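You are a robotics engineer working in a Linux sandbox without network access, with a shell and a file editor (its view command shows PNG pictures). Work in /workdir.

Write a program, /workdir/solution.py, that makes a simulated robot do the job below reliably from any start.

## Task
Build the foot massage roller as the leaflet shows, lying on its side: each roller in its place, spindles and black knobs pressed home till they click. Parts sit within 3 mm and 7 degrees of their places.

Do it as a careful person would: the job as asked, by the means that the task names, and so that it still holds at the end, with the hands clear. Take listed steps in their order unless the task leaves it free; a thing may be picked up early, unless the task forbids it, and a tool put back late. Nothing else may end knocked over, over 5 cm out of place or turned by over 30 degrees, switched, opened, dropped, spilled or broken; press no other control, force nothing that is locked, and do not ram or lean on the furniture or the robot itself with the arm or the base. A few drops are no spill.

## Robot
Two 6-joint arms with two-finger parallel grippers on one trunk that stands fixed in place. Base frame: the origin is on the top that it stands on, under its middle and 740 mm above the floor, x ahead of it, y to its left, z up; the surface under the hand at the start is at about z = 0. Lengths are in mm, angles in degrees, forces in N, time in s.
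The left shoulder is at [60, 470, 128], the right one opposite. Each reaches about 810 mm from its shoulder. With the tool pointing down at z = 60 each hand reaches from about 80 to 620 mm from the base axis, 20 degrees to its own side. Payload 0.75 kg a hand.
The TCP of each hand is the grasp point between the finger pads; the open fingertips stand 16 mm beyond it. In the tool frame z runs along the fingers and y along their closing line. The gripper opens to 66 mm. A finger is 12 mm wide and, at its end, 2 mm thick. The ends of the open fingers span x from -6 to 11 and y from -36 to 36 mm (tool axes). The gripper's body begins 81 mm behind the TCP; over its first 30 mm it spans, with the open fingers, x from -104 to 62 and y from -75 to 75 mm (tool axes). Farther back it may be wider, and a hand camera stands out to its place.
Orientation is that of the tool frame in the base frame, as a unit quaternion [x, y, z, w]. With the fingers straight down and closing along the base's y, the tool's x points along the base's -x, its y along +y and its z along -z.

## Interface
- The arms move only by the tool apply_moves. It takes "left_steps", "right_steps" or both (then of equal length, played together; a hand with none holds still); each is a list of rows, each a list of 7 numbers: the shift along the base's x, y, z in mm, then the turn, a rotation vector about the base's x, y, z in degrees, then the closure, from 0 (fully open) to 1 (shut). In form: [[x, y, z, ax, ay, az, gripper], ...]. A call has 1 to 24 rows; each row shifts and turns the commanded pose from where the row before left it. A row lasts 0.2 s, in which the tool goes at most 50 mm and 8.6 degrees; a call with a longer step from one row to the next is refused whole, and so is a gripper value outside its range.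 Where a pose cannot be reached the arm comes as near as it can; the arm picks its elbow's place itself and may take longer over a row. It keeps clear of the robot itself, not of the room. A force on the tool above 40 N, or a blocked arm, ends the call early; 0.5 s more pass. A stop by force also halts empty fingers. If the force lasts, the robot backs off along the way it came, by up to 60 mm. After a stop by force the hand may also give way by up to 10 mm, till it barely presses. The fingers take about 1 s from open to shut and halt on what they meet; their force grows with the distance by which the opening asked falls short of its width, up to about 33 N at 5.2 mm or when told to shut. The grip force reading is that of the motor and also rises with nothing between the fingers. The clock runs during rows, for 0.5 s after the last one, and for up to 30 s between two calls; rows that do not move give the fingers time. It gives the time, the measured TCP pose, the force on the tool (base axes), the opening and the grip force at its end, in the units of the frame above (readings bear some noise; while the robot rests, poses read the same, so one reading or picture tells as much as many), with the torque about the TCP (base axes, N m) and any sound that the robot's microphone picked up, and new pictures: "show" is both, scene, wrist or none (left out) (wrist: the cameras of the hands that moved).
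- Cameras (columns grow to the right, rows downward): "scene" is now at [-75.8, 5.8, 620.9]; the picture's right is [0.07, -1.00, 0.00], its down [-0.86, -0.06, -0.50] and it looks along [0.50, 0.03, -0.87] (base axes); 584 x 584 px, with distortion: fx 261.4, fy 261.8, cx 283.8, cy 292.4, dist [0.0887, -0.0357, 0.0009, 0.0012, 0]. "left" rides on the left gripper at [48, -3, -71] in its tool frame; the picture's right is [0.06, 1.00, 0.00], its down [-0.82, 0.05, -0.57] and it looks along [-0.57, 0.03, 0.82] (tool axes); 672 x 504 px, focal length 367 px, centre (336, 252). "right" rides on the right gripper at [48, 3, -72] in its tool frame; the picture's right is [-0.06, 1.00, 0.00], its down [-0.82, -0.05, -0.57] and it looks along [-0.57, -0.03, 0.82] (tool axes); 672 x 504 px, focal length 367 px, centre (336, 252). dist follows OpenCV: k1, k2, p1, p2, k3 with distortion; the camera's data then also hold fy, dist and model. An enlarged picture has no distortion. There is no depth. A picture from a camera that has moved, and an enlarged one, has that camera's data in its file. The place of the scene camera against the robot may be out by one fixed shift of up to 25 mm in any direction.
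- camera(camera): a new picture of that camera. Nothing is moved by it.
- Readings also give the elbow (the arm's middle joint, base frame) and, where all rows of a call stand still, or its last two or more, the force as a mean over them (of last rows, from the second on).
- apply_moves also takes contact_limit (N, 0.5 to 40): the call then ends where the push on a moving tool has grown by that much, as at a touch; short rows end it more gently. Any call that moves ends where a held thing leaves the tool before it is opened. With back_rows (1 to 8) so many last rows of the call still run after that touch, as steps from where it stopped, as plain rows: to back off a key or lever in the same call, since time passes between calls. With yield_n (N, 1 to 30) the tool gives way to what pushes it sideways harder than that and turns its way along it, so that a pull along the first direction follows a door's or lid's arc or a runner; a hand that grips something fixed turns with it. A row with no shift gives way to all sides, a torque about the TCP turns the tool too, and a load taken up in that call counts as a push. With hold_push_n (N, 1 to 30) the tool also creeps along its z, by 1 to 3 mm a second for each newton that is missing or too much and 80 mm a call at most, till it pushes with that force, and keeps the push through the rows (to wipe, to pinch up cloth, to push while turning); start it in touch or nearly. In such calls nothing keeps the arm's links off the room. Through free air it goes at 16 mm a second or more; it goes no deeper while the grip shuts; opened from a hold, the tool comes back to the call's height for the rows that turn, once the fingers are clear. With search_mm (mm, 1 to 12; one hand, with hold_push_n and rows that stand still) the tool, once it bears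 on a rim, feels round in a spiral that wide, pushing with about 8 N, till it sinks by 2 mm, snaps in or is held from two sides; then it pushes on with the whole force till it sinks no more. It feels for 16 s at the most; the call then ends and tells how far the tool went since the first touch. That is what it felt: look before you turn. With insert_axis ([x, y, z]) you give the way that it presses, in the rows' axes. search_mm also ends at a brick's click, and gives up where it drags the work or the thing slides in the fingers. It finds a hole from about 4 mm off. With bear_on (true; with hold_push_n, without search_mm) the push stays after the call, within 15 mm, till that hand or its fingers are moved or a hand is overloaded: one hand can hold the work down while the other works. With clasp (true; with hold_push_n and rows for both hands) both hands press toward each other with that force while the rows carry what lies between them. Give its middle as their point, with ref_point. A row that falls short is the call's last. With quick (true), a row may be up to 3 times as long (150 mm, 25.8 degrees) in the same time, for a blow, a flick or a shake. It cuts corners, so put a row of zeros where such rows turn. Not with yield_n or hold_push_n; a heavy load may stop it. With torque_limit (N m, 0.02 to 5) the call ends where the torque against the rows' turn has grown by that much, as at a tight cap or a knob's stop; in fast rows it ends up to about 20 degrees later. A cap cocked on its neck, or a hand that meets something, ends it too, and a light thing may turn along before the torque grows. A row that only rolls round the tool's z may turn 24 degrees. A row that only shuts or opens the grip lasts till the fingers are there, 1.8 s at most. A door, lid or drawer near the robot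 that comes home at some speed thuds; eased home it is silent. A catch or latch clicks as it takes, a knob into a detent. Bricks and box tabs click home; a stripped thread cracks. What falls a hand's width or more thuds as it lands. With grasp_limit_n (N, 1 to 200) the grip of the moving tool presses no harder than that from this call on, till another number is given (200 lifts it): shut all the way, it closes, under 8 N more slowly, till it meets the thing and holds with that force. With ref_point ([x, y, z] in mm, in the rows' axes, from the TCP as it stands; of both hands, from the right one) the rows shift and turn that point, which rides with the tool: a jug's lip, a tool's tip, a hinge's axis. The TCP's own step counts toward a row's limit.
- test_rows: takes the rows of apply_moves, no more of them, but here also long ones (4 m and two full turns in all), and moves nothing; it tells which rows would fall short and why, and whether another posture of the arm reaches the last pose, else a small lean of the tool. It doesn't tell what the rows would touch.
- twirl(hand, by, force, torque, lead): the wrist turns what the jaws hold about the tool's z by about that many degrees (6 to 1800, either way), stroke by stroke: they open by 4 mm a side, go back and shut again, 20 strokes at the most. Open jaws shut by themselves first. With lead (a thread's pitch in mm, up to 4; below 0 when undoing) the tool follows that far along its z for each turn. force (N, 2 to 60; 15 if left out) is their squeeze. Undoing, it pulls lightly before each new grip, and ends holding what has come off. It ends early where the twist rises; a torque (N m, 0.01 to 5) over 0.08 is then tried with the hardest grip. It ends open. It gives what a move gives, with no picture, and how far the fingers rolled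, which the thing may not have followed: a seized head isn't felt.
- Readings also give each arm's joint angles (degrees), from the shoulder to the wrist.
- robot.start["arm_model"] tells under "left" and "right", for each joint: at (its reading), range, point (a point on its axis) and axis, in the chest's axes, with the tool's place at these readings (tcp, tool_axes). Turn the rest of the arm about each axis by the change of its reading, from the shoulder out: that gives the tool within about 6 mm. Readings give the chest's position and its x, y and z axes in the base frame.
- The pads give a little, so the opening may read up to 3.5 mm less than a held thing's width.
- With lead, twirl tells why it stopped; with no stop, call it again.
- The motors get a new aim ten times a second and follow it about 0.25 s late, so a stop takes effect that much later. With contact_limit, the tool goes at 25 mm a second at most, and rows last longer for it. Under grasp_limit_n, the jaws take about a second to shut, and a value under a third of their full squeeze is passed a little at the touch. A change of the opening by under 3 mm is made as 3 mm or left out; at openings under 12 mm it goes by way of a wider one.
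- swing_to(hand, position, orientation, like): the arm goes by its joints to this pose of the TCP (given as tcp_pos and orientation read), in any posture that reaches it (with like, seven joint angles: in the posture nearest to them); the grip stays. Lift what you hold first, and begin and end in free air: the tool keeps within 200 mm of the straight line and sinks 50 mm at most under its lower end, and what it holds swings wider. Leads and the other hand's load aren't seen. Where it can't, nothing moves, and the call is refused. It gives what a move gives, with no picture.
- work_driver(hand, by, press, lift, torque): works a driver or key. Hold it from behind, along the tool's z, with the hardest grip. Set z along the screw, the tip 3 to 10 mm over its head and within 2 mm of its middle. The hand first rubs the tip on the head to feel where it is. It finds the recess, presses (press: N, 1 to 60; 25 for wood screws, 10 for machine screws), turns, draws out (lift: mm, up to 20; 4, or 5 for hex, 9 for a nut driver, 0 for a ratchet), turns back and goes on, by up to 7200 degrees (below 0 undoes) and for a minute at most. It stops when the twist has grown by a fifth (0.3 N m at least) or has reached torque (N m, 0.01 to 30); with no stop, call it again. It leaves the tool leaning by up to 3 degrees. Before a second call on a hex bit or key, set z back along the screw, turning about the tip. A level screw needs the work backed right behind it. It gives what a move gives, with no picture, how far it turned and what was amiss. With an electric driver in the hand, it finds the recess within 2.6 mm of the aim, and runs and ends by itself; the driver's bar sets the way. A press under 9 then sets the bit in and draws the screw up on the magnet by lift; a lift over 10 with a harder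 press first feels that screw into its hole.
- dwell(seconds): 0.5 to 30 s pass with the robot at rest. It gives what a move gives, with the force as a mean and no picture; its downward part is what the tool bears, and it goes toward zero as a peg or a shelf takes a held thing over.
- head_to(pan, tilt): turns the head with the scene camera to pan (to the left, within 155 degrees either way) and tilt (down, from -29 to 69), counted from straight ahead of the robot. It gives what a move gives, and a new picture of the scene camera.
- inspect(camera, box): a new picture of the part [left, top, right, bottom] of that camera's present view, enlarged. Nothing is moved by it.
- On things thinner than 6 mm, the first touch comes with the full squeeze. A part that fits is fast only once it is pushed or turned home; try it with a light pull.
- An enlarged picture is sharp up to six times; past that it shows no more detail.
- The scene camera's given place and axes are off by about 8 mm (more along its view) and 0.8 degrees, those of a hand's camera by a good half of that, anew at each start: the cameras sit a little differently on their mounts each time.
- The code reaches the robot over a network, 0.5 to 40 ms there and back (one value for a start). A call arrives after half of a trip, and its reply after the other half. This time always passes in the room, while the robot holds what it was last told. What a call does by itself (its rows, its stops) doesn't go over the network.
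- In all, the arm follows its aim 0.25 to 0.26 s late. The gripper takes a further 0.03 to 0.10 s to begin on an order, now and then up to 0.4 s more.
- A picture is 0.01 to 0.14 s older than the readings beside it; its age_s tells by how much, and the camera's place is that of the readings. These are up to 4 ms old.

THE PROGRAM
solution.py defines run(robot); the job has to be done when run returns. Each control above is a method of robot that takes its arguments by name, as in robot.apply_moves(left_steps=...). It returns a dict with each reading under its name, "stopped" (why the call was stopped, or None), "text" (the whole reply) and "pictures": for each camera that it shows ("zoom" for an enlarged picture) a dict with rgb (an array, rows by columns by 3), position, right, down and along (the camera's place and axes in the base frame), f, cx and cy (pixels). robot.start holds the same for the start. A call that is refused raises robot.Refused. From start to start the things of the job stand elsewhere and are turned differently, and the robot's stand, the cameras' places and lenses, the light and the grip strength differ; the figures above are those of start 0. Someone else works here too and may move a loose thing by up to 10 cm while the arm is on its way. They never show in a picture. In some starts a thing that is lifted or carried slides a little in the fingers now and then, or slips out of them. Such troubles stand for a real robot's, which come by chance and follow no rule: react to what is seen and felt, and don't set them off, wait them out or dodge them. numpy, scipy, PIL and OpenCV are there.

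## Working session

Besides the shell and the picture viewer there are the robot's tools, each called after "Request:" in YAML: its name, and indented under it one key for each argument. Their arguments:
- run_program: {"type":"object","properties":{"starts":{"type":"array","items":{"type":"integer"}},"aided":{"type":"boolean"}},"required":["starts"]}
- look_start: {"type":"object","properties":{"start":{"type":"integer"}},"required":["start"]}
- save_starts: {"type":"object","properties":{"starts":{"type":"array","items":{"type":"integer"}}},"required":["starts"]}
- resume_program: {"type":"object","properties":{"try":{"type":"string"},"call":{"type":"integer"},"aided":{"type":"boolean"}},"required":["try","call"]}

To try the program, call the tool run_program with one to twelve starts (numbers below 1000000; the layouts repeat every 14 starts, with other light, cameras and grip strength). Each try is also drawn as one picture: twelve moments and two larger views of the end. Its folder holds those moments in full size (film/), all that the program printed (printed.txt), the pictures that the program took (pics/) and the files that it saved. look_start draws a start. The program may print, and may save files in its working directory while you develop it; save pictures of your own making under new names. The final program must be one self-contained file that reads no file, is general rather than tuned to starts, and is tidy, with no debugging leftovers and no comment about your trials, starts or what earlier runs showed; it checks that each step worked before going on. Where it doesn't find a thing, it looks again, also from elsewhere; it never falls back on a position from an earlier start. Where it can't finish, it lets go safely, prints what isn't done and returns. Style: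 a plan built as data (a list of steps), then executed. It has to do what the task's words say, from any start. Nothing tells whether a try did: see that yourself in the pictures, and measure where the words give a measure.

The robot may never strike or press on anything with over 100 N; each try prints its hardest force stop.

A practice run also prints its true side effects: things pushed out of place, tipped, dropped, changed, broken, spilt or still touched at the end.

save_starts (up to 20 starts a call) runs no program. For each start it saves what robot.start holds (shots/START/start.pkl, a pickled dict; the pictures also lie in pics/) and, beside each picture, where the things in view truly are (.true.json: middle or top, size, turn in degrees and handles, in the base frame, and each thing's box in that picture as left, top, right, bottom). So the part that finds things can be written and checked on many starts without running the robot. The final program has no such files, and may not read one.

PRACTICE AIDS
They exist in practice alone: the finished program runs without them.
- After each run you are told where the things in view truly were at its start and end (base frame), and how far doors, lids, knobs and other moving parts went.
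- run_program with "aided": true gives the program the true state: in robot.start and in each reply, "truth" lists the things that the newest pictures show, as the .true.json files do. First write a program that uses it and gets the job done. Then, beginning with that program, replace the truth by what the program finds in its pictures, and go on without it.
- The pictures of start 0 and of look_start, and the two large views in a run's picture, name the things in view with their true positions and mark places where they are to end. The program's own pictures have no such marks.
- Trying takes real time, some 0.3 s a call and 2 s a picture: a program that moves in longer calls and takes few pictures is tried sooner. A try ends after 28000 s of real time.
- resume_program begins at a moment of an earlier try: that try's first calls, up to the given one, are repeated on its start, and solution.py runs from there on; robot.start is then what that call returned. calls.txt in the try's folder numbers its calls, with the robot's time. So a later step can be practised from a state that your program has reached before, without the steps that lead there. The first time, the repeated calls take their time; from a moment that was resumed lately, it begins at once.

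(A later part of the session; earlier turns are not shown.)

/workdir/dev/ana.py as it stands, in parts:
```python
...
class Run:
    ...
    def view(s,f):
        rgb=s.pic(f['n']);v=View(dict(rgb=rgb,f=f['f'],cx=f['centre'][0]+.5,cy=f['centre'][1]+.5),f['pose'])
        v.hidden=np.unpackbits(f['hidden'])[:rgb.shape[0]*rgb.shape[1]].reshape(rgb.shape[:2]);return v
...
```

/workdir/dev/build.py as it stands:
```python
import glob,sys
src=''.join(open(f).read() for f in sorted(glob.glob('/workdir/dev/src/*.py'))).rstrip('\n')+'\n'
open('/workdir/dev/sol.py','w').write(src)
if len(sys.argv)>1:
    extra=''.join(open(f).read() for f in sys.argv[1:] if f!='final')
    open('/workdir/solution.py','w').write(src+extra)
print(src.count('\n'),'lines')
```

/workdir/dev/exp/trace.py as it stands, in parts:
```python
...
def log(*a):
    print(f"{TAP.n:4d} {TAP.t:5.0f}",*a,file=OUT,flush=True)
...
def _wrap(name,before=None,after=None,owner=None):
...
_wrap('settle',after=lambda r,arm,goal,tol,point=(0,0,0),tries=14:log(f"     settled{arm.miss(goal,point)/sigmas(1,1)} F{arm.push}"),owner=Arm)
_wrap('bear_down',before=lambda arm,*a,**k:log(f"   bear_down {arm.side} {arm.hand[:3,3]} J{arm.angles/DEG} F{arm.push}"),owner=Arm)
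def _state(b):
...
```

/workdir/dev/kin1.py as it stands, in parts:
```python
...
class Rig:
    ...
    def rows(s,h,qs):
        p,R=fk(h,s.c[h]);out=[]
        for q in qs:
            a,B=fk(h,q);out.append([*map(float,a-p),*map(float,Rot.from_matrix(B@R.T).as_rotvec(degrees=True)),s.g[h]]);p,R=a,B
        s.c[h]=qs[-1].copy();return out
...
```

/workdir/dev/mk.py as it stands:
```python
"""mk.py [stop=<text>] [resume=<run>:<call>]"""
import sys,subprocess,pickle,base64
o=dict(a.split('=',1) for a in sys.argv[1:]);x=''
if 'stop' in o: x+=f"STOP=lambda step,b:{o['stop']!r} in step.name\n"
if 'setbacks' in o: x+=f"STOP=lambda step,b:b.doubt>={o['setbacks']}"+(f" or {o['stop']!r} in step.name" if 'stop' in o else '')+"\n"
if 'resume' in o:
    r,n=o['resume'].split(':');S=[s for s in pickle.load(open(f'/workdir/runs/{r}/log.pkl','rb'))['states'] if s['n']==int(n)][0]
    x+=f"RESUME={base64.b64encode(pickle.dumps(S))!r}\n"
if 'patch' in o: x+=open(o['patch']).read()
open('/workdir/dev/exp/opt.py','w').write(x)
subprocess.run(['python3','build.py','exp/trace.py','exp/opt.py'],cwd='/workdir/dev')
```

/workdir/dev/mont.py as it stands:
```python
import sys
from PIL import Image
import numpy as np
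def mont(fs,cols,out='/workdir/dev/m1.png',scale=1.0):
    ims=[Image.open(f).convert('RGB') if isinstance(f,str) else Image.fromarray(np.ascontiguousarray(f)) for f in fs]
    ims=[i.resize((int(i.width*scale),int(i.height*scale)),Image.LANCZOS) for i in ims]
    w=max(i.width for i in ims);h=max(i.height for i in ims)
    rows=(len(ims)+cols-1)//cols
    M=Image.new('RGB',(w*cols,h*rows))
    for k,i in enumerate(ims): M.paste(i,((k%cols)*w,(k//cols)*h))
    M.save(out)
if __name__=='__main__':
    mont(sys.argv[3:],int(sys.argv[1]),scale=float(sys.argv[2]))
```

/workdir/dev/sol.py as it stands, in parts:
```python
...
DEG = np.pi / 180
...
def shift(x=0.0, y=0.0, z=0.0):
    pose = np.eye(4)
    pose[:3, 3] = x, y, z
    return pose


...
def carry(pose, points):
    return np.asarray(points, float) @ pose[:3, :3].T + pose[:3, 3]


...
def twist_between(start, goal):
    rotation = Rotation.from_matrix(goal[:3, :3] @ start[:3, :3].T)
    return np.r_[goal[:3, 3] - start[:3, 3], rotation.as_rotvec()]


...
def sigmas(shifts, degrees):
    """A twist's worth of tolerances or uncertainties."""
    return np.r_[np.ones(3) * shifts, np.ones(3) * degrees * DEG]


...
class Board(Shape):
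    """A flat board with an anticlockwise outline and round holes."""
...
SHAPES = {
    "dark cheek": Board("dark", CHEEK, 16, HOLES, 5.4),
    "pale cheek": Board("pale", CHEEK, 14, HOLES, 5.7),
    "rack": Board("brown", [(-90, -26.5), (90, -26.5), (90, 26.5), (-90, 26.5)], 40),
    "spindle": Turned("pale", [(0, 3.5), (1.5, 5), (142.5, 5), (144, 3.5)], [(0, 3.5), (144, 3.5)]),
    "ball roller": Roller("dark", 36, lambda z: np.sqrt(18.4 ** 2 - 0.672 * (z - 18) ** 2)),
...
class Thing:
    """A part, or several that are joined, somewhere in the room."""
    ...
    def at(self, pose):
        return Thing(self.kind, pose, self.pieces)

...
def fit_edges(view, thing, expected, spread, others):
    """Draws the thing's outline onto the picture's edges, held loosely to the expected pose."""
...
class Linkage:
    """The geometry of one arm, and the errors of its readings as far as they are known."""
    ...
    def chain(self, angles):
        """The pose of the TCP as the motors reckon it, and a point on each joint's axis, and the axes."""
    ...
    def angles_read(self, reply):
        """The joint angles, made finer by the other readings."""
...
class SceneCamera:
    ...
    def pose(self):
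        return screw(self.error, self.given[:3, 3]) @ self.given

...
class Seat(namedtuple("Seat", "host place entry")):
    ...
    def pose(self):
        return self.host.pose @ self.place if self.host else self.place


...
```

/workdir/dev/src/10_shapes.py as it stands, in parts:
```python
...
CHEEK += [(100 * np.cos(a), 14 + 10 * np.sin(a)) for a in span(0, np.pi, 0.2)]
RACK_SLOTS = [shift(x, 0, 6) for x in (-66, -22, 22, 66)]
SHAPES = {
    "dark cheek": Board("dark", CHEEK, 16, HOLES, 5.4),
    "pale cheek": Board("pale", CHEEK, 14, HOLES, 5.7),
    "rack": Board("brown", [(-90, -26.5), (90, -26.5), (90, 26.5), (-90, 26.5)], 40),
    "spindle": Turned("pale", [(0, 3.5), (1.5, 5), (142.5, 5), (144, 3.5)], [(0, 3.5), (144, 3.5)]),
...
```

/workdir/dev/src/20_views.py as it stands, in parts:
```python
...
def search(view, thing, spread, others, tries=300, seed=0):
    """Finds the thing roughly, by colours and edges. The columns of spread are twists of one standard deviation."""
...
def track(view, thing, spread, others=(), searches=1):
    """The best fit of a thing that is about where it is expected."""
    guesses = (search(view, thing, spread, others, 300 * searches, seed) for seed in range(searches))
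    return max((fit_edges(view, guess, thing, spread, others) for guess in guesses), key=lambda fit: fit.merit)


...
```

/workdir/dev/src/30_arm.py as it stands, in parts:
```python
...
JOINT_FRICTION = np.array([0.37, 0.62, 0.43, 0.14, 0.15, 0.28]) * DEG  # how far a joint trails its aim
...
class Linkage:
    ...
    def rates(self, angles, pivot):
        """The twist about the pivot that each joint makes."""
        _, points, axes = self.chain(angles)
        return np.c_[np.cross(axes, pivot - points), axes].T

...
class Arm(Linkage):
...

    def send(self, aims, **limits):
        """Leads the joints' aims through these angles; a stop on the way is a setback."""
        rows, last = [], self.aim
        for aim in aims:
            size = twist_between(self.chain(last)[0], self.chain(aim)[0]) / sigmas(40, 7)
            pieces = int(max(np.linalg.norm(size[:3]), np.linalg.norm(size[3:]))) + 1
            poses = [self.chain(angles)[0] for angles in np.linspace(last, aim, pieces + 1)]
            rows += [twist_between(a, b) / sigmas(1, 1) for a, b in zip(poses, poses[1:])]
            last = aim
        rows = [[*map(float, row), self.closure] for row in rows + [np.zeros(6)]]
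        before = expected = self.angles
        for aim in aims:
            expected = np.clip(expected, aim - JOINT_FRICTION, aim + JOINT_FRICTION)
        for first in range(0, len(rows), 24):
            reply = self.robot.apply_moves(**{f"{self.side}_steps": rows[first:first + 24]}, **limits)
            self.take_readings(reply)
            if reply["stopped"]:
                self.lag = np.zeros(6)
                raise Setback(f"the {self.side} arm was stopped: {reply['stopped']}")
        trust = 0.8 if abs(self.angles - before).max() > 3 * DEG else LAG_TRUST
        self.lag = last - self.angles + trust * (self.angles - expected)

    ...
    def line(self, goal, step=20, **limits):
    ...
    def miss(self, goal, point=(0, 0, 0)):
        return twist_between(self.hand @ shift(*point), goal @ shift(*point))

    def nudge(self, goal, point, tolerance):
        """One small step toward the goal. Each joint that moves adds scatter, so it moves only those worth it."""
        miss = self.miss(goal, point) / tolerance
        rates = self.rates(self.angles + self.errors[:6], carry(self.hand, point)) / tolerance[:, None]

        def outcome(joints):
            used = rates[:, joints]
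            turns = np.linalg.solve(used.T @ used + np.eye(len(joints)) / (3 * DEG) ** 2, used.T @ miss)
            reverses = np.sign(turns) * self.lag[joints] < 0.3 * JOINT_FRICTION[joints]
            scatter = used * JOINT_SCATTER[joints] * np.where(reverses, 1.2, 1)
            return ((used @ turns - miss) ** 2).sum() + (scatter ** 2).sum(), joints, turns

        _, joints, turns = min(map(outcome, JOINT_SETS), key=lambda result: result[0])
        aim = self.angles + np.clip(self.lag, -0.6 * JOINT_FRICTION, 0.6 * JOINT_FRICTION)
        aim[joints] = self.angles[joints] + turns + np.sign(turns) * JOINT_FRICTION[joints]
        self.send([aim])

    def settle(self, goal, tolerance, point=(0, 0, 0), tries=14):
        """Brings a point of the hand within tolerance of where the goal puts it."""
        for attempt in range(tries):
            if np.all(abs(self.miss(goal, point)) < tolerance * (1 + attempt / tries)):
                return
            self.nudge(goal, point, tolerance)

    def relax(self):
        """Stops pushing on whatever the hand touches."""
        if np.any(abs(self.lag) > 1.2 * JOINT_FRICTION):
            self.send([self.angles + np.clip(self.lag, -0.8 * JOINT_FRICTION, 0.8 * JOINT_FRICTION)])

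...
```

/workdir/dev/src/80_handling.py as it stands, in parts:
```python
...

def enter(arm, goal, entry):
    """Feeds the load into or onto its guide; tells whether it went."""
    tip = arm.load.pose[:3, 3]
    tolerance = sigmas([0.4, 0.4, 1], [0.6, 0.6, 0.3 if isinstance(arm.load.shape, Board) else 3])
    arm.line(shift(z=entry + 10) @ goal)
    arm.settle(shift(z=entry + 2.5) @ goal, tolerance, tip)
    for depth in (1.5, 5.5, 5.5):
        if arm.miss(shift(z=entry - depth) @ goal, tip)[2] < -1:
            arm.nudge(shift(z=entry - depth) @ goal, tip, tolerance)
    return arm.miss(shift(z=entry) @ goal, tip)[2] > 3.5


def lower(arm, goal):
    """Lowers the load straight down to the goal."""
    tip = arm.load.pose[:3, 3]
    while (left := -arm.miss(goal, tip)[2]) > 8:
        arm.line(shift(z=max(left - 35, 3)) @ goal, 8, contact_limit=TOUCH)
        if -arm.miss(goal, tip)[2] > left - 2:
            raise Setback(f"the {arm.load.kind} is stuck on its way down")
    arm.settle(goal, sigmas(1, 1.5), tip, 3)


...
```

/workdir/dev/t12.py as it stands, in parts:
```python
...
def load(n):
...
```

```bash
cd /workdir/dev; cat > exp/g1.py <<'EOF'


def run(robot):
    np.set_printoptions(formatter={'float':lambda x:'%6.2f'%x},linewidth=200)
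    A=Linkage.__new__(Linkage);A.side='left';A.inward=-1;A.shoulder=np.array([60,470,127.8])
    S=[A.angles_read(robot.start)];out=open('trace.txt','w')
    def show(r,t):
        q=A.angles_read(r);print(t.ljust(10),r['time_s'],(q-S[0])/DEG,r['left_ft_force'],r['left_moment'],file=out,flush=True);S[0]=q
    def jm(d,t):
        q=S[0];row=twist_between(A.chain(q)[0],A.chain(q+np.array(d)*DEG)[0])/sigmas(1,1)
        show(robot.apply_moves(left_steps=[[*map(float,row),1]]),t)
    show(robot.apply_moves(left_steps=[[0,0,15,0,0,0,1]]),'up')
    for k in range(12): show(robot.apply_moves(left_steps=[[0,0,0,0,0,0,1]]),'zero')
    for k in range(10): jm([0,0,0,0,0,1.2*(1 if k<5 else -1)],'J6')
    for k in range(12): jm([0,0,0,0,0.2*(1 if k<6 else -1),0],'J5 %+d'%(1 if k<6 else -1))
    for k in range(12): jm([0,0,0,0.2*(1 if k<6 else -1),0,0],'J4 %+d'%(1 if k<6 else -1))
    for k in range(12): jm([0,0.4*(-1 if k<6 else 1),0,0,0,0],'J2 %+d'%(-1 if k<6 else 1))
    for k in range(6): show(robot.apply_moves(left_steps=[[0,0,0,0,0,0,1]]),'zero')
EOF
python3 build.py exp/g1.py
```

```text
1820 lines
```

Request:
resume_program:
  try: "028_start5"
  call: 149

```text
start 5: the program ran to its end; ended at 369 s after 65 calls; force stops 0; side effects: fr spindle3 is still touched; picture: runs/030_start5/film.png
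truly, at the start (base frame, mm): dark cheek middle [225.0, -6.0, 8.0], turned -79.0 degrees; pale cheek middle [102.0, -75.0, 7.0], turned -87.0 degrees; ball roller middle [196.0, 312.0, 18.0], turned -117.0 degrees; ribbed roller middle [43.0, 124.0, 18.0], turned -71.0 degrees; ball roller middle [194.0, 214.0, 18.0], turned -95.0 degrees; ribbed roller middle [194.0, -163.0, 18.0], turned -81.0 degrees; studded roller middle [21.0, 246.0, 18.0], turned -104.0 degrees; ribbed roller middle [126.0, 188.0, 18.0], turned -75.0 degrees; spool roller middle [29.0, -111.0, 27.0], turned -79.0 degrees; spool roller middle [222.0, -355.0, 27.0], turned -114.0 degrees; studded roller middle [57.0, -229.0, 18.0], turned -99.0 degrees; ball roller middle [187.0, -238.0, 18.0], turned -80.0 degrees; studded roller middle [205.0, -296.0, 18.0], turned -72.0 degrees; wooden spindle middle [330.0, 307.0, 78.0], turned -105.0 degrees; end knob middle [253.0, -191.0, 10.0], turned -76.0 degrees; wooden spindle middle [318.0, 265.0, 78.0], turned -105.0 degrees
truly, at the end (base frame, mm): dark cheek middle [225.0, -6.0, 8.0], turned -79.0 degrees; pale cheek middle [378.0, -382.0, 7.0], turned 10.0 degrees; ball roller middle [196.0, 312.0, 18.0], turned -117.0 degrees; ribbed roller middle [43.0, 124.0, 18.0], turned -71.0 degrees; ball roller middle [194.0, 214.0, 18.0], turned -95.0 degrees; ribbed roller middle [318.0, -48.0, 18.0], turned -92.0 degrees; studded roller middle [21.0, 246.0, 18.0], turned -104.0 degrees; ribbed roller middle [126.0, 188.0, 18.0], turned -75.0 degrees; spool roller middle [29.0, -111.0, 27.0], turned -79.0 degrees; spool roller middle [222.0, -355.0, 27.0], turned -114.0 degrees; studded roller middle [57.0, -229.0, 18.0], turned -99.0 degrees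; ball roller middle [187.0, -238.0, 18.0], turned -80.0 degrees; studded roller middle [205.0, -296.0, 18.0], turned -72.0 degrees; wooden spindle middle [330.0, 307.0, 78.0], turned -105.0 degrees; end knob middle [253.0, -191.0, 10.0], turned -76.0 degrees; wooden spindle middle [318.0, 265.0, 78.0], turned -105.0 degrees
```

```bash
cd /workdir/runs; cat 030*/trace.txt
```

```text
up         322.8 [  0.01   0.01  -1.52   0.00   2.15   0.07] [-1.7, 3.6, -6.1] [-0.07, -0.05, 0.13]
zero       323.5 [ -0.00  -0.02  -0.27  -0.02   0.22   0.06] [-1.0, 4.6, -4.4] [-0.08, -0.1, 0.11]
zero       324.2 [ -0.01  -0.01  -0.02   0.01  -0.01  -0.03] [-2.0, 3.5, -5.3] [-0.1, -0.06, 0.12]
zero       325.0 [ -0.00   0.01  -0.04  -0.00   0.02  -0.00] [-1.2, 2.7, -4.3] [-0.11, -0.08, 0.09]
zero       325.7 [  0.00  -0.06   0.03  -0.10  -0.05   0.01] [-0.6, 1.5, -3.5] [-0.14, -0.15, -0.02]
zero       326.4 [ -0.01  -0.00  -0.04  -0.01   0.06  -0.00] [-0.9, 3.3, -5.2] [-0.12, -0.14, 0.06]
zero       327.1 [ -0.00  -0.01  -0.02  -0.00   0.01  -0.00] [-0.8, 3.3, -3.4] [-0.07, -0.14, 0.04]
zero       327.9 [  0.01   0.00  -0.03  -0.03   0.02   0.01] [-1.0, 2.7, -3.4] [-0.1, -0.11, 0.0]
zero       328.6 [ -0.00  -0.01  -0.02  -0.00   0.01  -0.00] [0.2, 2.4, -3.8] [-0.1, -0.1, -0.02]
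zero       329.3 [  0.02   0.01   0.02   0.01  -0.01   0.01] [-0.9, 2.2, -3.5] [-0.05, -0.13, 0.01]
zero       330.0 [ -0.00  -0.00  -0.02  -0.00  -0.00  -0.00] [-0.8, 1.3, -3.0] [-0.08, -0.09, -0.02]
zero       330.8 [ -0.01  -0.02  -0.01   0.02  -0.00  -0.00] [0.0, 0.7, -2.5] [-0.06, -0.1, -0.03]
zero       331.5 [ -0.00   0.01  -0.04  -0.00   0.02  -0.00] [-0.4, 1.6, -3.4] [-0.05, -0.07, 0.03]
J6         332.2 [  0.02  -0.01  -0.00  -0.16  -0.00   1.32] [0.3, -2.4, -1.0] [0.14, -0.05, 0.1]
J6         332.9 [ -0.00  -0.01  -0.01  -0.07  -0.02   0.81] [0.2, -4.1, 0.2] [0.14, 0.03, 0.14]
J6         333.7 [  0.01  -0.01  -0.00  -0.15  -0.17   1.47] [2.1, -4.2, -0.2] [0.16, -0.02, 0.07]
J6         334.4 [  0.01   0.00  -0.04   0.02   0.20   1.33] [-0.9, 1.9, -2.4] [-0.14, -0.05, 0.12]
J6         335.1 [ -0.00  -0.01  -0.01  -0.07  -0.11   1.12] [0.4, -2.4, 0.4] [0.19, 0.01, 0.1]
J6         335.9 [  0.02   0.00  -0.02  -0.04   0.19  -0.42] [-1.5, 1.4, -2.5] [-0.13, -0.08, -0.11]
J6         336.6 [ -0.02  -0.02   0.03   0.18  -0.27  -1.19] [1.4, 0.1, -1.7] [-0.07, -0.08, -0.15]
J6         337.3 [  0.01   0.00  -0.04  -0.01   0.27  -1.02] [-1.8, 4.4, -3.1] [-0.14, -0.08, -0.12]
J6         338.0 [ -0.03  -0.03   0.01   0.04  -0.35  -1.44] [0.3, -1.5, -1.8] [-0.12, -0.1, -0.13]
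J6         338.8 [  0.00   0.00   0.00  -0.03   0.10  -1.20] [1.4, -2.2, -0.4] [-0.04, -0.04, -0.13]
J5 +1      339.5 [  0.00  -0.01  -0.01  -0.00   0.01  -0.00] [1.3, -1.6, -1.2] [-0.06, -0.06, -0.15]
J5 +1      340.2 [  0.02   0.02  -0.00   0.03   0.48  -0.12] [-1.5, 3.1, -1.8] [-0.16, -0.01, -0.08]
J5 +1      340.9 [ -0.01   0.00   0.00   0.05   0.12  -0.06] [1.0, -0.7, -1.6] [-0.17, -0.01, -0.08]
J5 +1      341.7 [  0.00  -0.01  -0.01  -0.00   0.01  -0.00] [1.3, -2.0, -1.2] [-0.13, 0.04, -0.11]
J5 +1      342.4 [ -0.01   0.02  -0.05   0.02   0.48  -0.16] [-0.7, 2.4, -2.4] [-0.16, 0.03, -0.12]
J5 +1      343.1 [  0.00  -0.01  -0.01  -0.01   0.01  -0.02] [0.6, -0.6, -0.8] [-0.12, 0.05, -0.12]
J5 -1      343.8 [ -0.00  -0.01   0.00   0.01   0.02  -0.07] [-0.5, 4.4, -2.4] [-0.14, 0.04, -0.12]
J5 -1      344.6 [ -0.00   0.00  -0.01  -0.00  -0.01  -0.00] [-0.7, 4.1, -2.6] [-0.14, 0.04, -0.13]
J5 -1      345.3 [  0.00  -0.00  -0.00  -0.07  -0.40   0.01] [0.8, -1.2, 1.0] [0.14, -0.02, -0.01]
J5 -1      346.0 [  0.00  -0.01  -0.01  -0.00   0.01  -0.00] [-1.4, 2.8, -1.9] [0.02, -0.02, 0.08]
J5 -1      346.7 [  0.04   0.01   0.00   0.12  -0.63   0.01] [0.2, -1.1, -0.5] [-0.05, -0.01, -0.04]
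J5 -1      347.5 [ -0.04  -0.01  -0.01  -0.01   0.21  -0.01] [-1.9, 3.0, -2.1] [-0.08, -0.1, 0.0]
J4 +1      348.2 [ -0.00   0.01  -0.03  -0.00   0.05  -0.00] [-2.2, 4.2, -3.4] [-0.09, -0.08, 0.08]
J4 +1      348.9 [  0.02  -0.01   0.01   0.29  -0.05  -0.01] [-0.3, -0.3, -0.4] [0.08, 0.1, 0.01]
J4 +1      349.6 [ -0.02  -0.00  -0.00   0.04  -0.12  -0.01] [0.5, -3.0, 1.5] [0.11, 0.14, 0.0]
J4 +1      350.4 [  0.01   0.02  -0.00   0.27  -0.00   0.01] [1.6, -4.1, 1.0] [0.04, 0.11, -0.03]
J4 +1      351.1 [  0.00  -0.01   0.00  -0.01  -0.04   0.00] [-0.5, 2.0, -1.7] [0.01, 0.06, -0.02]
J4 +1      351.8 [ -0.01   0.01   0.01   0.31   0.01  -0.02] [0.9, -1.6, -0.8] [0.1, 0.08, 0.01]
J4 -1      352.6 [ -0.00  -0.01   0.01  -0.00  -0.02  -0.00] [0.6, -0.4, -1.0] [0.07, 0.08, -0.03]
J4 -1      353.3 [ -0.00  -0.01  -0.01   0.00   0.01   0.00] [-0.2, 0.6, -0.7] [0.11, -0.06, -0.06]
J4 -1      354.0 [  0.00   0.00   0.00   0.00   0.00   0.00] [0.3, -0.3, -0.6] [0.09, -0.03, -0.06]
J4 -1      354.7 [ -0.00  -0.03  -0.01  -0.44   0.04   0.00] [-0.6, 2.2, -1.3] [-0.08, -0.1, 0.01]
J4 -1      355.4 [  0.00   0.00   0.00   0.00   0.00   0.00] [0.7, 0.0, -0.7] [0.06, 0.01, -0.05]
J4 -1      356.2 [  0.01   0.03  -0.05  -0.38   0.20   0.03] [-2.3, 7.0, -3.5] [-0.11, -0.11, -0.02]
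J2 -1      356.9 [ -0.02   0.00  -0.03  -0.09  -0.13  -0.00] [-0.1, -0.4, -1.8] [-0.03, -0.08, 0.01]
J2 -1      357.6 [  0.02  -0.02   0.00   0.11   0.05  -0.00] [1.3, -1.1, -3.7] [-0.17, 0.02, -0.03]
J2 -1      358.4 [ -0.03  -0.25   0.05   0.00  -0.02  -0.01] [2.0, -3.4, -5.1] [-0.14, -0.03, -0.04]
J2 -1      359.1 [  0.01  -0.59  -0.05   0.03  -0.22   0.00] [3.5, -7.8, -1.2] [0.19, -0.01, 0.02]
J2 -1      359.8 [ -0.01  -0.07  -0.04  -0.02   0.31  -0.00] [0.4, -2.1, -4.3] [-0.13, -0.1, 0.02]
J2 -1      360.5 [  0.02  -0.64   0.04  -0.03  -0.28   0.01] [3.1, -6.6, -2.1] [0.04, -0.04, 0.04]
J2 +1      361.3 [  0.00  -0.01  -0.01  -0.10  -0.08   0.01] [1.7, -6.5, 0.5] [0.17, -0.04, 0.03]
J2 +1      362.0 [  0.00   0.00  -0.02   0.00   0.06   0.00] [0.9, -2.4, 0.2] [0.1, 0.02, 0.0]
J2 +1      362.7 [ -0.02   0.00   0.02   0.07  -0.10  -0.01] [-0.4, 2.8, 0.4] [-0.09, 0.02, -0.01]
J2 +1      363.4 [  0.02   0.31   0.01  -0.08   0.16   0.01] [-2.9, 6.8, -1.0] [-0.11, -0.15, 0.06]
J2 +1      364.2 [  0.00   0.15   0.01   0.02  -0.20   0.00] [-0.5, 2.0, 2.0] [0.16, -0.03, 0.02]
J2 +1      364.9 [  0.01   0.46   0.01  -0.02   0.14   0.00] [-2.8, 5.7, -0.2] [-0.1, -0.14, 0.03]
zero       365.6 [ -0.01   0.06  -0.01   0.02   0.10  -0.01] [-3.7, 7.0, -1.4] [-0.12, -0.12, 0.05]
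zero       366.3 [  0.00   0.00   0.00   0.00   0.00   0.00] [-2.9, 6.0, 0.1] [-0.1, -0.11, 0.02]
zero       367.1 [ -0.00   0.01  -0.01  -0.00  -0.01  -0.00] [-2.3, 5.6, -1.2] [-0.11, -0.13, 0.05]
zero       367.8 [ -0.00   0.05  -0.06   0.00   0.05  -0.00] [-3.2, 5.7, -0.4] [-0.09, -0.11, 0.0]
zero       368.5 [  0.01   0.02  -0.02   0.01   0.01   0.00] [-2.1, 6.5, -0.1] [-0.1, -0.14, 0.01]
zero       369.2 [  0.01   0.01  -0.01  -0.02   0.01  -0.05] [-2.8, 4.8, -0.6] [-0.09, -0.1, 0.02]
```

```bash
cd /workdir/dev; cat > exp/g1.py <<'EOF'


def run(robot):
    np.set_printoptions(formatter={'float':lambda x:'%5.2f'%x},linewidth=200)
    A=Linkage.__new__(Linkage);A.side='left';A.inward=-1;A.shoulder=np.array([60,470,127.8])
    S=[A.angles_read(robot.start)];out=open('trace.txt','w');rad=np.array([np.cos(S[0][0]),np.sin(S[0][0]),0]);tan=np.cross([0,0,1],rad)
    def series(t,rows,n=10,**k):
        Q=[];F=[]
        for i in range(n):
            r=robot.apply_moves(left_steps=[[*map(float,x),1] for x in (rows(i) if callable(rows) else rows)],**k)
            q=A.angles_read(r);Q.append((q-S[0])/DEG);S[0]=q;F.append(r['left_ft_force'])
        Q=np.array(Q);F=np.array(F)
        print(t,file=out)
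        print('  J5',Q[:,4],' J4',Q[:,3],file=out);print('  Fr',F@rad,' Ft',F@tan,file=out,flush=True)
    Z=[0]*6
    robot.apply_moves(left_steps=[[0,0,25,0,0,0,1],[0,0,-5,0,0,0,1]])
    series('tiny',[[0,0,0.01,0,0,0]])
    series('radial .25',[[*(0.25*rad),0,0,0]],12)
    series('radial -.25',[[*(-0.25*rad),0,0,0]],12)
    series('J6 .1',[[0,0,0,0,0,0.1]])
    series('J6 1.2',[[0,0,0,0,0,1.2]])
    series('J6 1.2 + 3 zeros',[[0,0,0,0,0,-1.2],Z,Z,Z])
    series('J6 1.2 contact',[[0,0,0,0,0,1.2]],contact_limit=20)
    series('J6 1.2 4 rows',[[0,0,0,0,0,-0.3]]*4)
    series('J6 +-',lambda i:[[0,0,0,0,0,1.5*(-1)**i]])
EOF
python3 build.py exp/g1.py
```

```text
1820 lines
```

Request:
resume_program:
  try: "028_start5"
  call: 149

```text
start 5: the program ran to its end; ended at 404 s after 95 calls; force stops 0; side effects: fr spindle3 is still touched; picture: runs/031_start5/film.png
truly, at the start (base frame, mm): dark cheek middle [225.0, -6.0, 8.0], turned -79.0 degrees; pale cheek middle [102.0, -75.0, 7.0], turned -87.0 degrees; ball roller middle [196.0, 312.0, 18.0], turned -117.0 degrees; ribbed roller middle [43.0, 124.0, 18.0], turned -71.0 degrees; ball roller middle [194.0, 214.0, 18.0], turned -95.0 degrees; ribbed roller middle [194.0, -163.0, 18.0], turned -81.0 degrees; studded roller middle [21.0, 246.0, 18.0], turned -104.0 degrees; ribbed roller middle [126.0, 188.0, 18.0], turned -75.0 degrees; spool roller middle [29.0, -111.0, 27.0], turned -79.0 degrees; spool roller middle [222.0, -355.0, 27.0], turned -114.0 degrees; studded roller middle [57.0, -229.0, 18.0], turned -99.0 degrees; ball roller middle [187.0, -238.0, 18.0], turned -80.0 degrees; studded roller middle [205.0, -296.0, 18.0], turned -72.0 degrees; wooden spindle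 middle [330.0, 307.0, 78.0], turned -105.0 degrees; end knob middle [253.0, -191.0, 10.0], turned -76.0 degrees; wooden spindle middle [318.0, 265.0, 78.0], turned -105.0 degrees
truly, at the end (base frame, mm): dark cheek middle [225.0, -6.0, 8.0], turned -79.0 degrees; pale cheek middle [378.0, -382.0, 7.0], turned 10.0 degrees; ball roller middle [196.0, 312.0, 18.0], turned -117.0 degrees; ribbed roller middle [43.0, 124.0, 18.0], turned -71.0 degrees; ball roller middle [194.0, 214.0, 18.0], turned -95.0 degrees; ribbed roller middle [318.0, -48.0, 18.0], turned -92.0 degrees; studded roller middle [21.0, 246.0, 18.0], turned -104.0 degrees; ribbed roller middle [126.0, 188.0, 18.0], turned -75.0 degrees; spool roller middle [29.0, -111.0, 27.0], turned -79.0 degrees; spool roller middle [222.0, -355.0, 27.0], turned -114.0 degrees; studded roller middle [57.0, -229.0, 18.0], turned -99.0 degrees; ball roller middle [187.0, -238.0, 18.0], turned -80.0 degrees; studded roller middle [205.0, -296.0, 18.0], turned -72.0 degrees; wooden spindle middle [330.0, 307.0, 78.0], turned -105.0 degrees; end knob middle [253.0, -191.0, 10.0], turned -76.0 degrees; wooden spindle middle [318.0, 265.0, 78.0], turned -105.0 degrees
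```

```bash
cd /workdir/runs; cat 031*/trace.txt
```

```text
tiny
  J5 [ 3.36 -0.06 -0.00  0.01  0.00  0.01  0.02 -0.02 -0.04  0.02]  J4 [-0.02  0.00 -0.01 -0.00  0.01 -0.12  0.00  0.01  0.01 -0.00]
  Fr [ 0.12  1.53  1.41  1.59 -0.17 -2.63 -2.14 -1.28 -1.77 -0.95]  Ft [ 0.60 -0.48 -0.23 -0.61  0.39  0.69  0.29  0.28  0.15  0.04]
radial .25
  J5 [ 0.00  0.04  0.01 -0.02  0.01 -0.00  0.02  0.01 -0.01 -0.00  0.03  0.05]  J4 [ 0.01 -0.01  0.00  0.01 -0.05 -0.00  0.00 -0.00 -0.03 -0.00  0.00 -0.02]
  Fr [-1.11 -0.30  0.57  0.28  0.57 -5.66 -4.42 -6.80 -6.92 -6.99 -8.25 -11.01]  Ft [-0.64  0.33  0.10 -0.11 -1.29  0.05 -0.33  0.16  0.96  0.77  0.83 -0.46]
radial -.25
  J5 [ 0.01 -0.00 -0.00 -0.00  0.01  0.02  0.00  0.00  0.01 -0.01 -0.02 -0.10]  J4 [-0.00 -0.00 -0.00  0.01 -0.00  0.00  0.00  0.00 -0.00 -0.00  0.00 -0.02]
  Fr [-9.33 -6.68 -6.24  0.23  0.23 -0.01  0.35  0.16 -0.05  0.69  2.80  7.57]  Ft [ 0.28 -0.63 -0.05 -0.52 -0.52 -0.32  0.08 -0.70 -0.41 -0.16  0.31  0.72]
J6 .1
  J5 [ 0.01 -0.01  0.01  0.00 -0.11  0.00 -0.01 -0.01  0.03  0.00]  J4 [-0.00 -0.00  0.00  0.00  0.02  0.00 -0.00  0.00 -0.01 -0.00]
  Fr [ 4.13  3.71  4.13  4.06 10.10  8.86  8.77  8.35  7.78  8.61]  Ft [-0.42  0.71 -0.42 -0.60  0.06  1.29  0.79  0.52 -0.12  0.64]
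J6 1.2
  J5 [-0.18  0.06 -0.15  0.28 -0.15 -0.13  0.29 -0.20 -0.10  0.20]  J4 [ 0.03 -0.01  0.01  0.07  0.01 -0.03  0.05 -0.03  0.03  0.01]
  Fr [ 9.68  9.00 10.05  0.05  8.84  9.69  1.85  9.85  9.21  4.29]  Ft [ 1.19  0.27 -0.35  0.41 -0.42  0.65  0.36  0.80  0.51  0.27]
J6 1.2 + 3 zeros
  J5 [-0.14 -0.16  0.39  0.00  0.05  0.03 -0.00 -0.00  0.01 -0.04]  J4 [ 0.00 -0.02  0.07  0.01 -0.00  0.01 -0.03 -0.00  0.07 -0.00]
  Fr [ 8.20  8.54  2.41  2.93 -4.66 -1.49  2.78  2.42  2.68  2.43]  Ft [-1.24  0.45  0.68  0.37 -0.13  0.04  0.53 -0.40 -0.29  0.45]
J6 1.2 contact
  J5 [-0.04 -0.09 -0.01 -0.11 -0.08 -0.17  0.31 -0.09 -0.02  0.00]  J4 [-0.01 -0.06  0.00  0.04 -0.04  0.02  0.04  0.01  0.00 -0.00]
  Fr [ 2.59  4.67  4.36  6.46  8.77 10.63  1.34  5.83  4.06  2.87]  Ft [ 0.61  0.98  0.46  0.07 -0.07  0.60  0.13  0.10  0.25  0.50]
J6 1.2 4 rows
  J5 [-0.05 -0.04  0.33 -0.04 -0.07 -0.08 -0.05  0.37 -0.03  0.01]  J4 [-0.00  0.00  0.00  0.03 -0.02 -0.01 -0.03 -0.28 -0.00  0.02]
  Fr [ 5.07  4.39  0.70 -0.26 -1.42  5.45  4.46 -6.72 -4.97  2.47]  Ft [ 0.08 -0.84  0.16  0.42 -0.63 -0.61 -0.12 -0.19 -0.65  0.01]
J6 +-
  J5 [-0.01  0.01 -0.01  0.01 -0.01  0.00  0.01 -0.00 -0.00  0.00]  J4 [-0.02  0.04 -0.04  0.03 -0.01  0.00  0.00  0.01  0.00 -0.00]
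  Fr [-0.16  0.47  0.67 -3.77  1.14  1.05  1.03 -0.14  0.45 -0.11]  Ft [-0.69 -0.72 -0.48 -0.04  0.74 -0.62  0.46 -0.37  0.04  0.26]
```

```bash
cd /workdir/dev; cat > exp/g1.py <<'EOF'


def run(robot):
    np.set_printoptions(formatter={'float':lambda x:'%5.2f'%x},linewidth=200)
    out=open('trace.txt','w');Z=[0,0,0,0,0,0,1]
    def show(r,t):
        R=Rotation.from_quat(r['left_orientation']).as_matrix();tip=np.array(r['left_tcp_pos'])+R[:,2]*112
        print(t,r['time_s'],tip,r['left_ft_force'],r['stopped'],r.get('heard'),[l for l in r['text'].split('\n') if not l.startswith(('left_','right_','chest','head','time','left joints'))],file=out,flush=True)
    show(robot.start,'start')
    for d in ([0,0],[4,-3],[-5,-3],[0,5]):
        show(robot.apply_moves(left_steps=[[d[0],d[1],0,0,0,0,1],Z]),'aside')
        show(robot.apply_moves(left_steps=[Z]*3,hold_push_n=5,search_mm=5,insert_axis=[0,0,-1],show='wrist'),'search')
        show(robot.apply_moves(left_steps=[[0,0,10,0,0,0,1],[0,0,12,0,0,0,1],[0,0,-5,0,0,0,1]]),'up')
EOF
python3 build.py exp/g1.py
```

```text
1820 lines
```

Request:
resume_program:
  try: "028_start5"
  call: 149

```text
start 5: the program ran to its end; ended at 401 s after 12 calls; force stops 0; side effects: fr spindle3 is still touched; picture: runs/032_start5/film.png
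truly, at the start (base frame, mm): dark cheek middle [225.0, -6.0, 8.0], turned -79.0 degrees; pale cheek middle [102.0, -75.0, 7.0], turned -87.0 degrees; ball roller middle [196.0, 312.0, 18.0], turned -117.0 degrees; ribbed roller middle [43.0, 124.0, 18.0], turned -71.0 degrees; ball roller middle [194.0, 214.0, 18.0], turned -95.0 degrees; ribbed roller middle [194.0, -163.0, 18.0], turned -81.0 degrees; studded roller middle [21.0, 246.0, 18.0], turned -104.0 degrees; ribbed roller middle [126.0, 188.0, 18.0], turned -75.0 degrees; spool roller middle [29.0, -111.0, 27.0], turned -79.0 degrees; spool roller middle [222.0, -355.0, 27.0], turned -114.0 degrees; studded roller middle [57.0, -229.0, 18.0], turned -99.0 degrees; ball roller middle [187.0, -238.0, 18.0], turned -80.0 degrees; studded roller middle [205.0, -296.0, 18.0], turned -72.0 degrees; wooden spindle middle [330.0, 307.0, 78.0], turned -105.0 degrees; end knob middle [253.0, -191.0, 10.0], turned -76.0 degrees; wooden spindle middle [318.0, 265.0, 78.0], turned -105.0 degrees
truly, at the end (base frame, mm): dark cheek middle [225.0, -5.0, 8.0], turned -80.0 degrees; pale cheek middle [378.0, -382.0, 7.0], turned 10.0 degrees; ball roller middle [196.0, 312.0, 18.0], turned -117.0 degrees; ribbed roller middle [43.0, 124.0, 18.0], turned -71.0 degrees; ball roller middle [194.0, 214.0, 18.0], turned -95.0 degrees; ribbed roller middle [318.0, -48.0, 18.0], turned -92.0 degrees; studded roller middle [21.0, 246.0, 18.0], turned -104.0 degrees; ribbed roller middle [126.0, 188.0, 18.0], turned -75.0 degrees; spool roller middle [29.0, -111.0, 27.0], turned -79.0 degrees; spool roller middle [222.0, -355.0, 27.0], turned -114.0 degrees; studded roller middle [57.0, -229.0, 18.0], turned -99.0 degrees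; ball roller middle [187.0, -238.0, 18.0], turned -80.0 degrees; studded roller middle [205.0, -296.0, 18.0], turned -72.0 degrees; wooden spindle middle [330.0, 307.0, 78.0], turned -105.0 degrees; end knob middle [253.0, -191.0, 10.0], turned -76.0 degrees; wooden spindle middle [318.0, 265.0, 78.0], turned -105.0 degrees
```

```bash
cd /workdir/runs; cat 032*/trace.txt; ls 032*/pics | tail -8; python3 ../dev/mont.py 2 0.7 $(ls 032*/pics/*left.png | tail -4)
```

```text
start 322.1 [216.11 69.45 18.13] [-3.0, 7.5, -2.3] None None []
aside 323.0 [216.14 68.93 18.12] [-1.8, 6.2, -1.5] None None []
search 340.5 [215.64 67.81 12.50] [-2.3, 5.1, 8.1] None None ['the left tool went since the first touch: [-2.8, 5.0, -4.4]']
up 341.6 [213.27 73.35 19.12] [-3.2, 6.2, -0.9] None None []
aside 342.6 [215.10 68.38 20.01] [-4.2, 10.2, -2.5] None None []
search 360.5 [219.13 62.58  8.21] [-4.4, 4.6, 9.3] None None ['the left tool went since the first touch: [1.6, 0.4, -4.3]']
up 361.6 [218.95 69.74 13.62] [-2.7, 5.8, -1.0] None None []
aside 362.6 [218.74 68.08 14.51] [-3.4, 12.5, -2.6] None None []
search 380.3 [222.96 60.56  3.61] [-5.9, 4.8, 7.7] None None ['the left tool went since the first touch: [2.7, 0.3, -4.5]']
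up 381.4 [226.83 70.69 10.33] [-4.9, 9.5, -2.5] None None []
aside 382.4 [227.41 72.61  7.24] [4.1, -10.8, 0.8] None None []
search 400.1 [233.94 63.21 -0.99] [-0.9, -4.5, 11.6] None None ['the left tool went since the first touch: [5.2, -4.8, -4.4]']
up 401.2 [235.75 74.88  3.54] [-1.5, 2.9, -1.9] None None []
183_left.json
183_left.png
187_left.json
187_left.png
191_left.json
191_left.png
195_left.json
195_left.png
```

View /workdir/dev/m1.png

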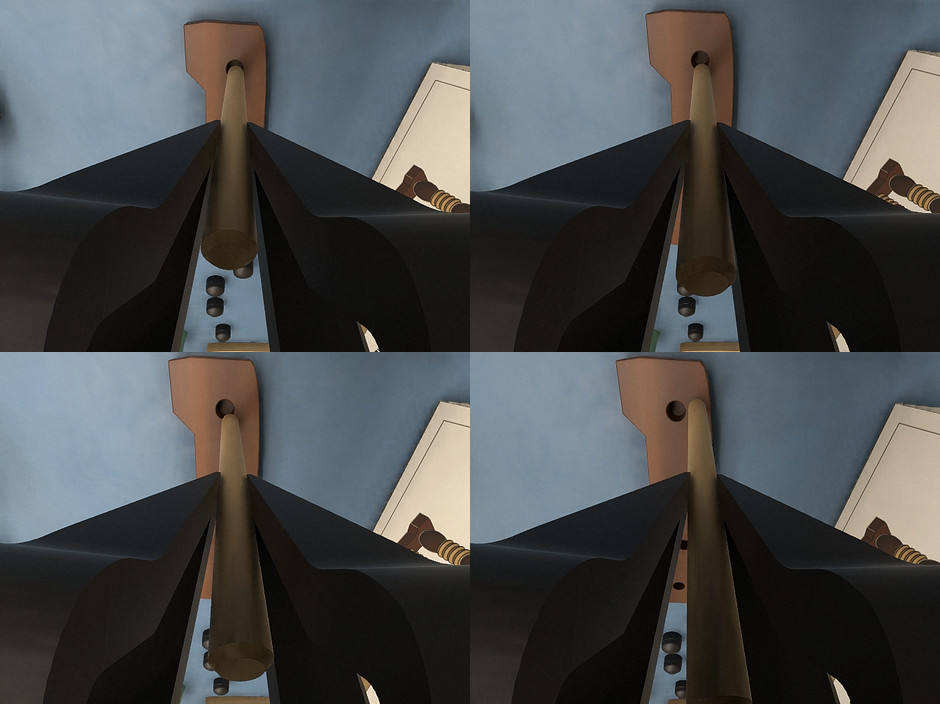

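```bash
cd /workdir/dev; python3 -c "
from ana import *
R=Run('028');R.show([297,310,345,138])
import json
for f in sorted(glob.glob('/workdir/shots/*/pics/*.true.json')):
    for t in json.load(open(f))['things']:
        if not any(k in t['name'] for k in('roller','cheek','spindle','knob')): print(f[15:],t)
" | head
```

```text
(no output)
```

View /workdir/dev/m1.png

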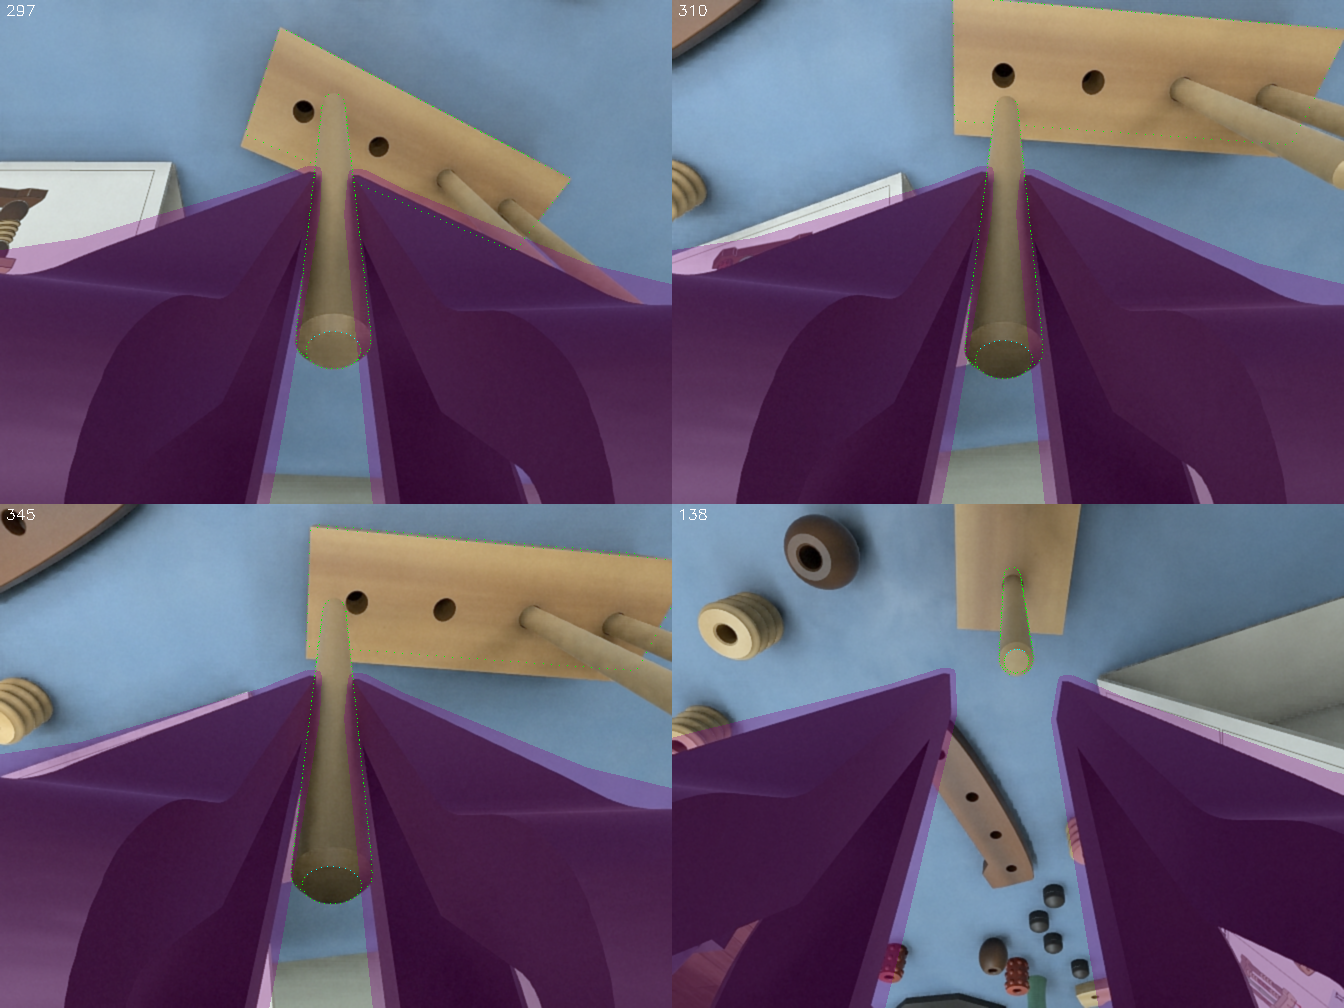

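```bash
cd /workdir/dev; python3 -c "
from ana import *
R=Run('028')
F=[f for f in R.fits if f['who']=='measure_host' and f['fit'][0]=='rack']
V=[R.view(f) for f in F]
def test(L,W,H,r):
    SHAPES['rack']=Board('brown',[(-L/2,-W/2),(L/2,-W/2),(L/2,W/2),(-L/2,W/2)],H,[(x,0) for x in(-66,-22,22,66)],r)
    o=[]
    for f,v in zip(F,V):
        t=Thing('rack',f['fit'][1]@shift(0,3.5,0));t=max((fit_edges(v,t.at(t.pose@shift(0,d,0)),t,np.diag(sigmas([3,3,1],[.2,.2,1])),[]) for d in(0,-7)),key=lambda x:x.edges);o.append((t.edges,*t.thing.pose[:3,3]))
    o=np.array(o);print(L,W,H,r,o[:,0].mean().round(3),o[:,1:].mean(0),o[:,1:].std(0))
for W in(56,58,60,62):test(180,W,40,5.6)
for L in(176,178,182,184):test(L,60,40,5.6)
for r in(5.2,5.4,5.8,6):test(180,60,40,r)
"
```

```text
180 56 40 5.6 0.513 [311.93 243.9   -0.37] [0.36 0.11 0.21]
180 58 40 5.6 0.587 [311.84 243.93  -0.34] [0.24 0.2  0.27]
180 60 40 5.6 0.844 [311.98 243.88  -0.38] [0.18 0.13 0.13]
180 62 40 5.6 0.594 [312.07 243.87  -0.45] [0.37 0.11 0.2 ]
176 60 40 5.6 0.755 [311.96 243.82  -0.33] [0.18 0.18 0.13]
178 60 40 5.6 0.776 [311.94 243.82  -0.31] [0.18 0.18 0.13]
182 60 40 5.6 0.765 [311.96 243.86  -0.37] [0.18 0.17 0.15]
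184 60 40 5.6 0.761 [311.95 243.83  -0.33] [0.18 0.17 0.13]
180 60 40 5.2 0.781 [311.93 243.74  -0.39] [0.18 0.17 0.24]
180 60 40 5.4 0.84 [311.97 243.85  -0.4 ] [0.17 0.12 0.17]
180 60 40 5.8 0.778 [311.98 243.96  -0.21] [0.18 0.13 0.1 ]
180 60 40 6 0.684 [312.01 244.08  -0.12] [0.19 0.19 0.06]
```

```bash
cd /workdir/dev; python3 - <<'EOF'
import re
def sub(f,a,b):
    s=open('src/'+f).read();assert s.count(a)==1,(f,a,s.count(a));open('src/'+f,'w').write(s.replace(a,b))
sub('10_shapes.py','''RACK_SLOTS = [shift(x, 0, 6) for x in (-66, -22, 22, 66)]
''','''RACK_HOLES = [(-66, 0), (-22, 0), (22, 0), (66, 0)]
RACK_SLOTS = [shift(x, y, 6) for x, y in RACK_HOLES]
''')
sub('10_shapes.py','[(-90, -26.5), (90, -26.5), (90, 26.5), (-90, 26.5)], 40)','[(-90, -30), (90, -30), (90, 30), (-90, 30)], 40, RACK_HOLES, 5.5)')
sub('20_views.py','''    guesses = (search(view, thing, spread, others, 300 * searches, seed) for seed in range(searches))
''','''    guesses = [search(view, thing, spread, others, 300 * searches, seed) for seed in range(searches)]
    guesses += [thing] * (searches > 1)
''')
sub('30_arm.py','''    def send(self, aims, **limits):
        """Leads the joints' aims through these angles; a stop on the way is a setback."""''','''    def send(self, aims, free=True, **limits):
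        """Leads the joints' aims through these angles; a stop on the way is a setback.

        Where the hand is free, the way that the joints really go tells something about their lag.
        """''')
sub('30_arm.py','''self.angles + trust * (self.angles - expected)''','''self.angles + free * trust * (self.angles - expected)''')
sub('30_arm.py','''(scatter ** 2).sum(), joints, turns''','''(scatter ** 2).sum() + 0.25 * len(joints), joints, turns''')
sub('30_arm.py','''    def relax(self):''','''    def shoulder_arc(self, point):
        """How a point of the hand moves for each radian that the shoulder leans."""
        return self.rates(self.angles + self.errors[:6], carry(self.hand, point))[:3, 1]

    def dip(self, point, depth):
        """Lowers a point of the hand by the shoulder alone, which strays least."""
        lean = -depth / self.shoulder_arc(point)[2]
        aim = self.aim
        aim[1] = self.angles[1] + lean + np.sign(lean) * JOINT_FRICTION[1]
        self.send([aim], free=False)

    def relax(self):''')
sub('30_arm.py','''            self.send([aim])
            self.lag = aim - self.angles
''','''            self.send([aim], free=False)
''')
s=open('src/80_handling.py').read()
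a=s.index('def enter(');b=s.index('def lower(')
s=s[:a]+'''def enter(arm, goal, entry):
    """Feeds the load into or onto its guide, anew where it lands on the rim; tells whether it went."""
    tip, mouth = arm.load.pose[:3, 3], shift(z=entry) @ goal
    tolerance = sigmas([0.45, 0.45, 0.9], [0.7, 0.7, 0.3 if isinstance(arm.load.shape, Board) else 4])
    arm.line(shift(z=10) @ mouth)
    for _ in range(4):
        arc = arm.shoulder_arc(tip)
        arm.settle(shift(*2 * arc / arc[2]) @ mouth, tolerance, tip)
        for _ in range(2):
            arm.dip(tip, 5.5 - arm.miss(mouth, tip)[2])
            if arm.miss(mouth, tip)[2] > 3:
                return True
        arm.dip(tip, -2)
    return False


'''+s[b:]
open('src/80_handling.py','w').write(s)
s=open('exp/trace.py').read()
s=s.replace("_wrap('bear_down'","_wrap('dip',after=lambda r,arm,p,d:log(f\"     dip {d:.1f} {carry(arm.hand,p)} F{arm.push}\"),owner=Arm)\n_wrap('bear_down'")
open('exp/trace.py','w').write(s)
EOF
python3 mk.py setbacks=2 resume=028_start5:224
```

```text
1839 lines
```

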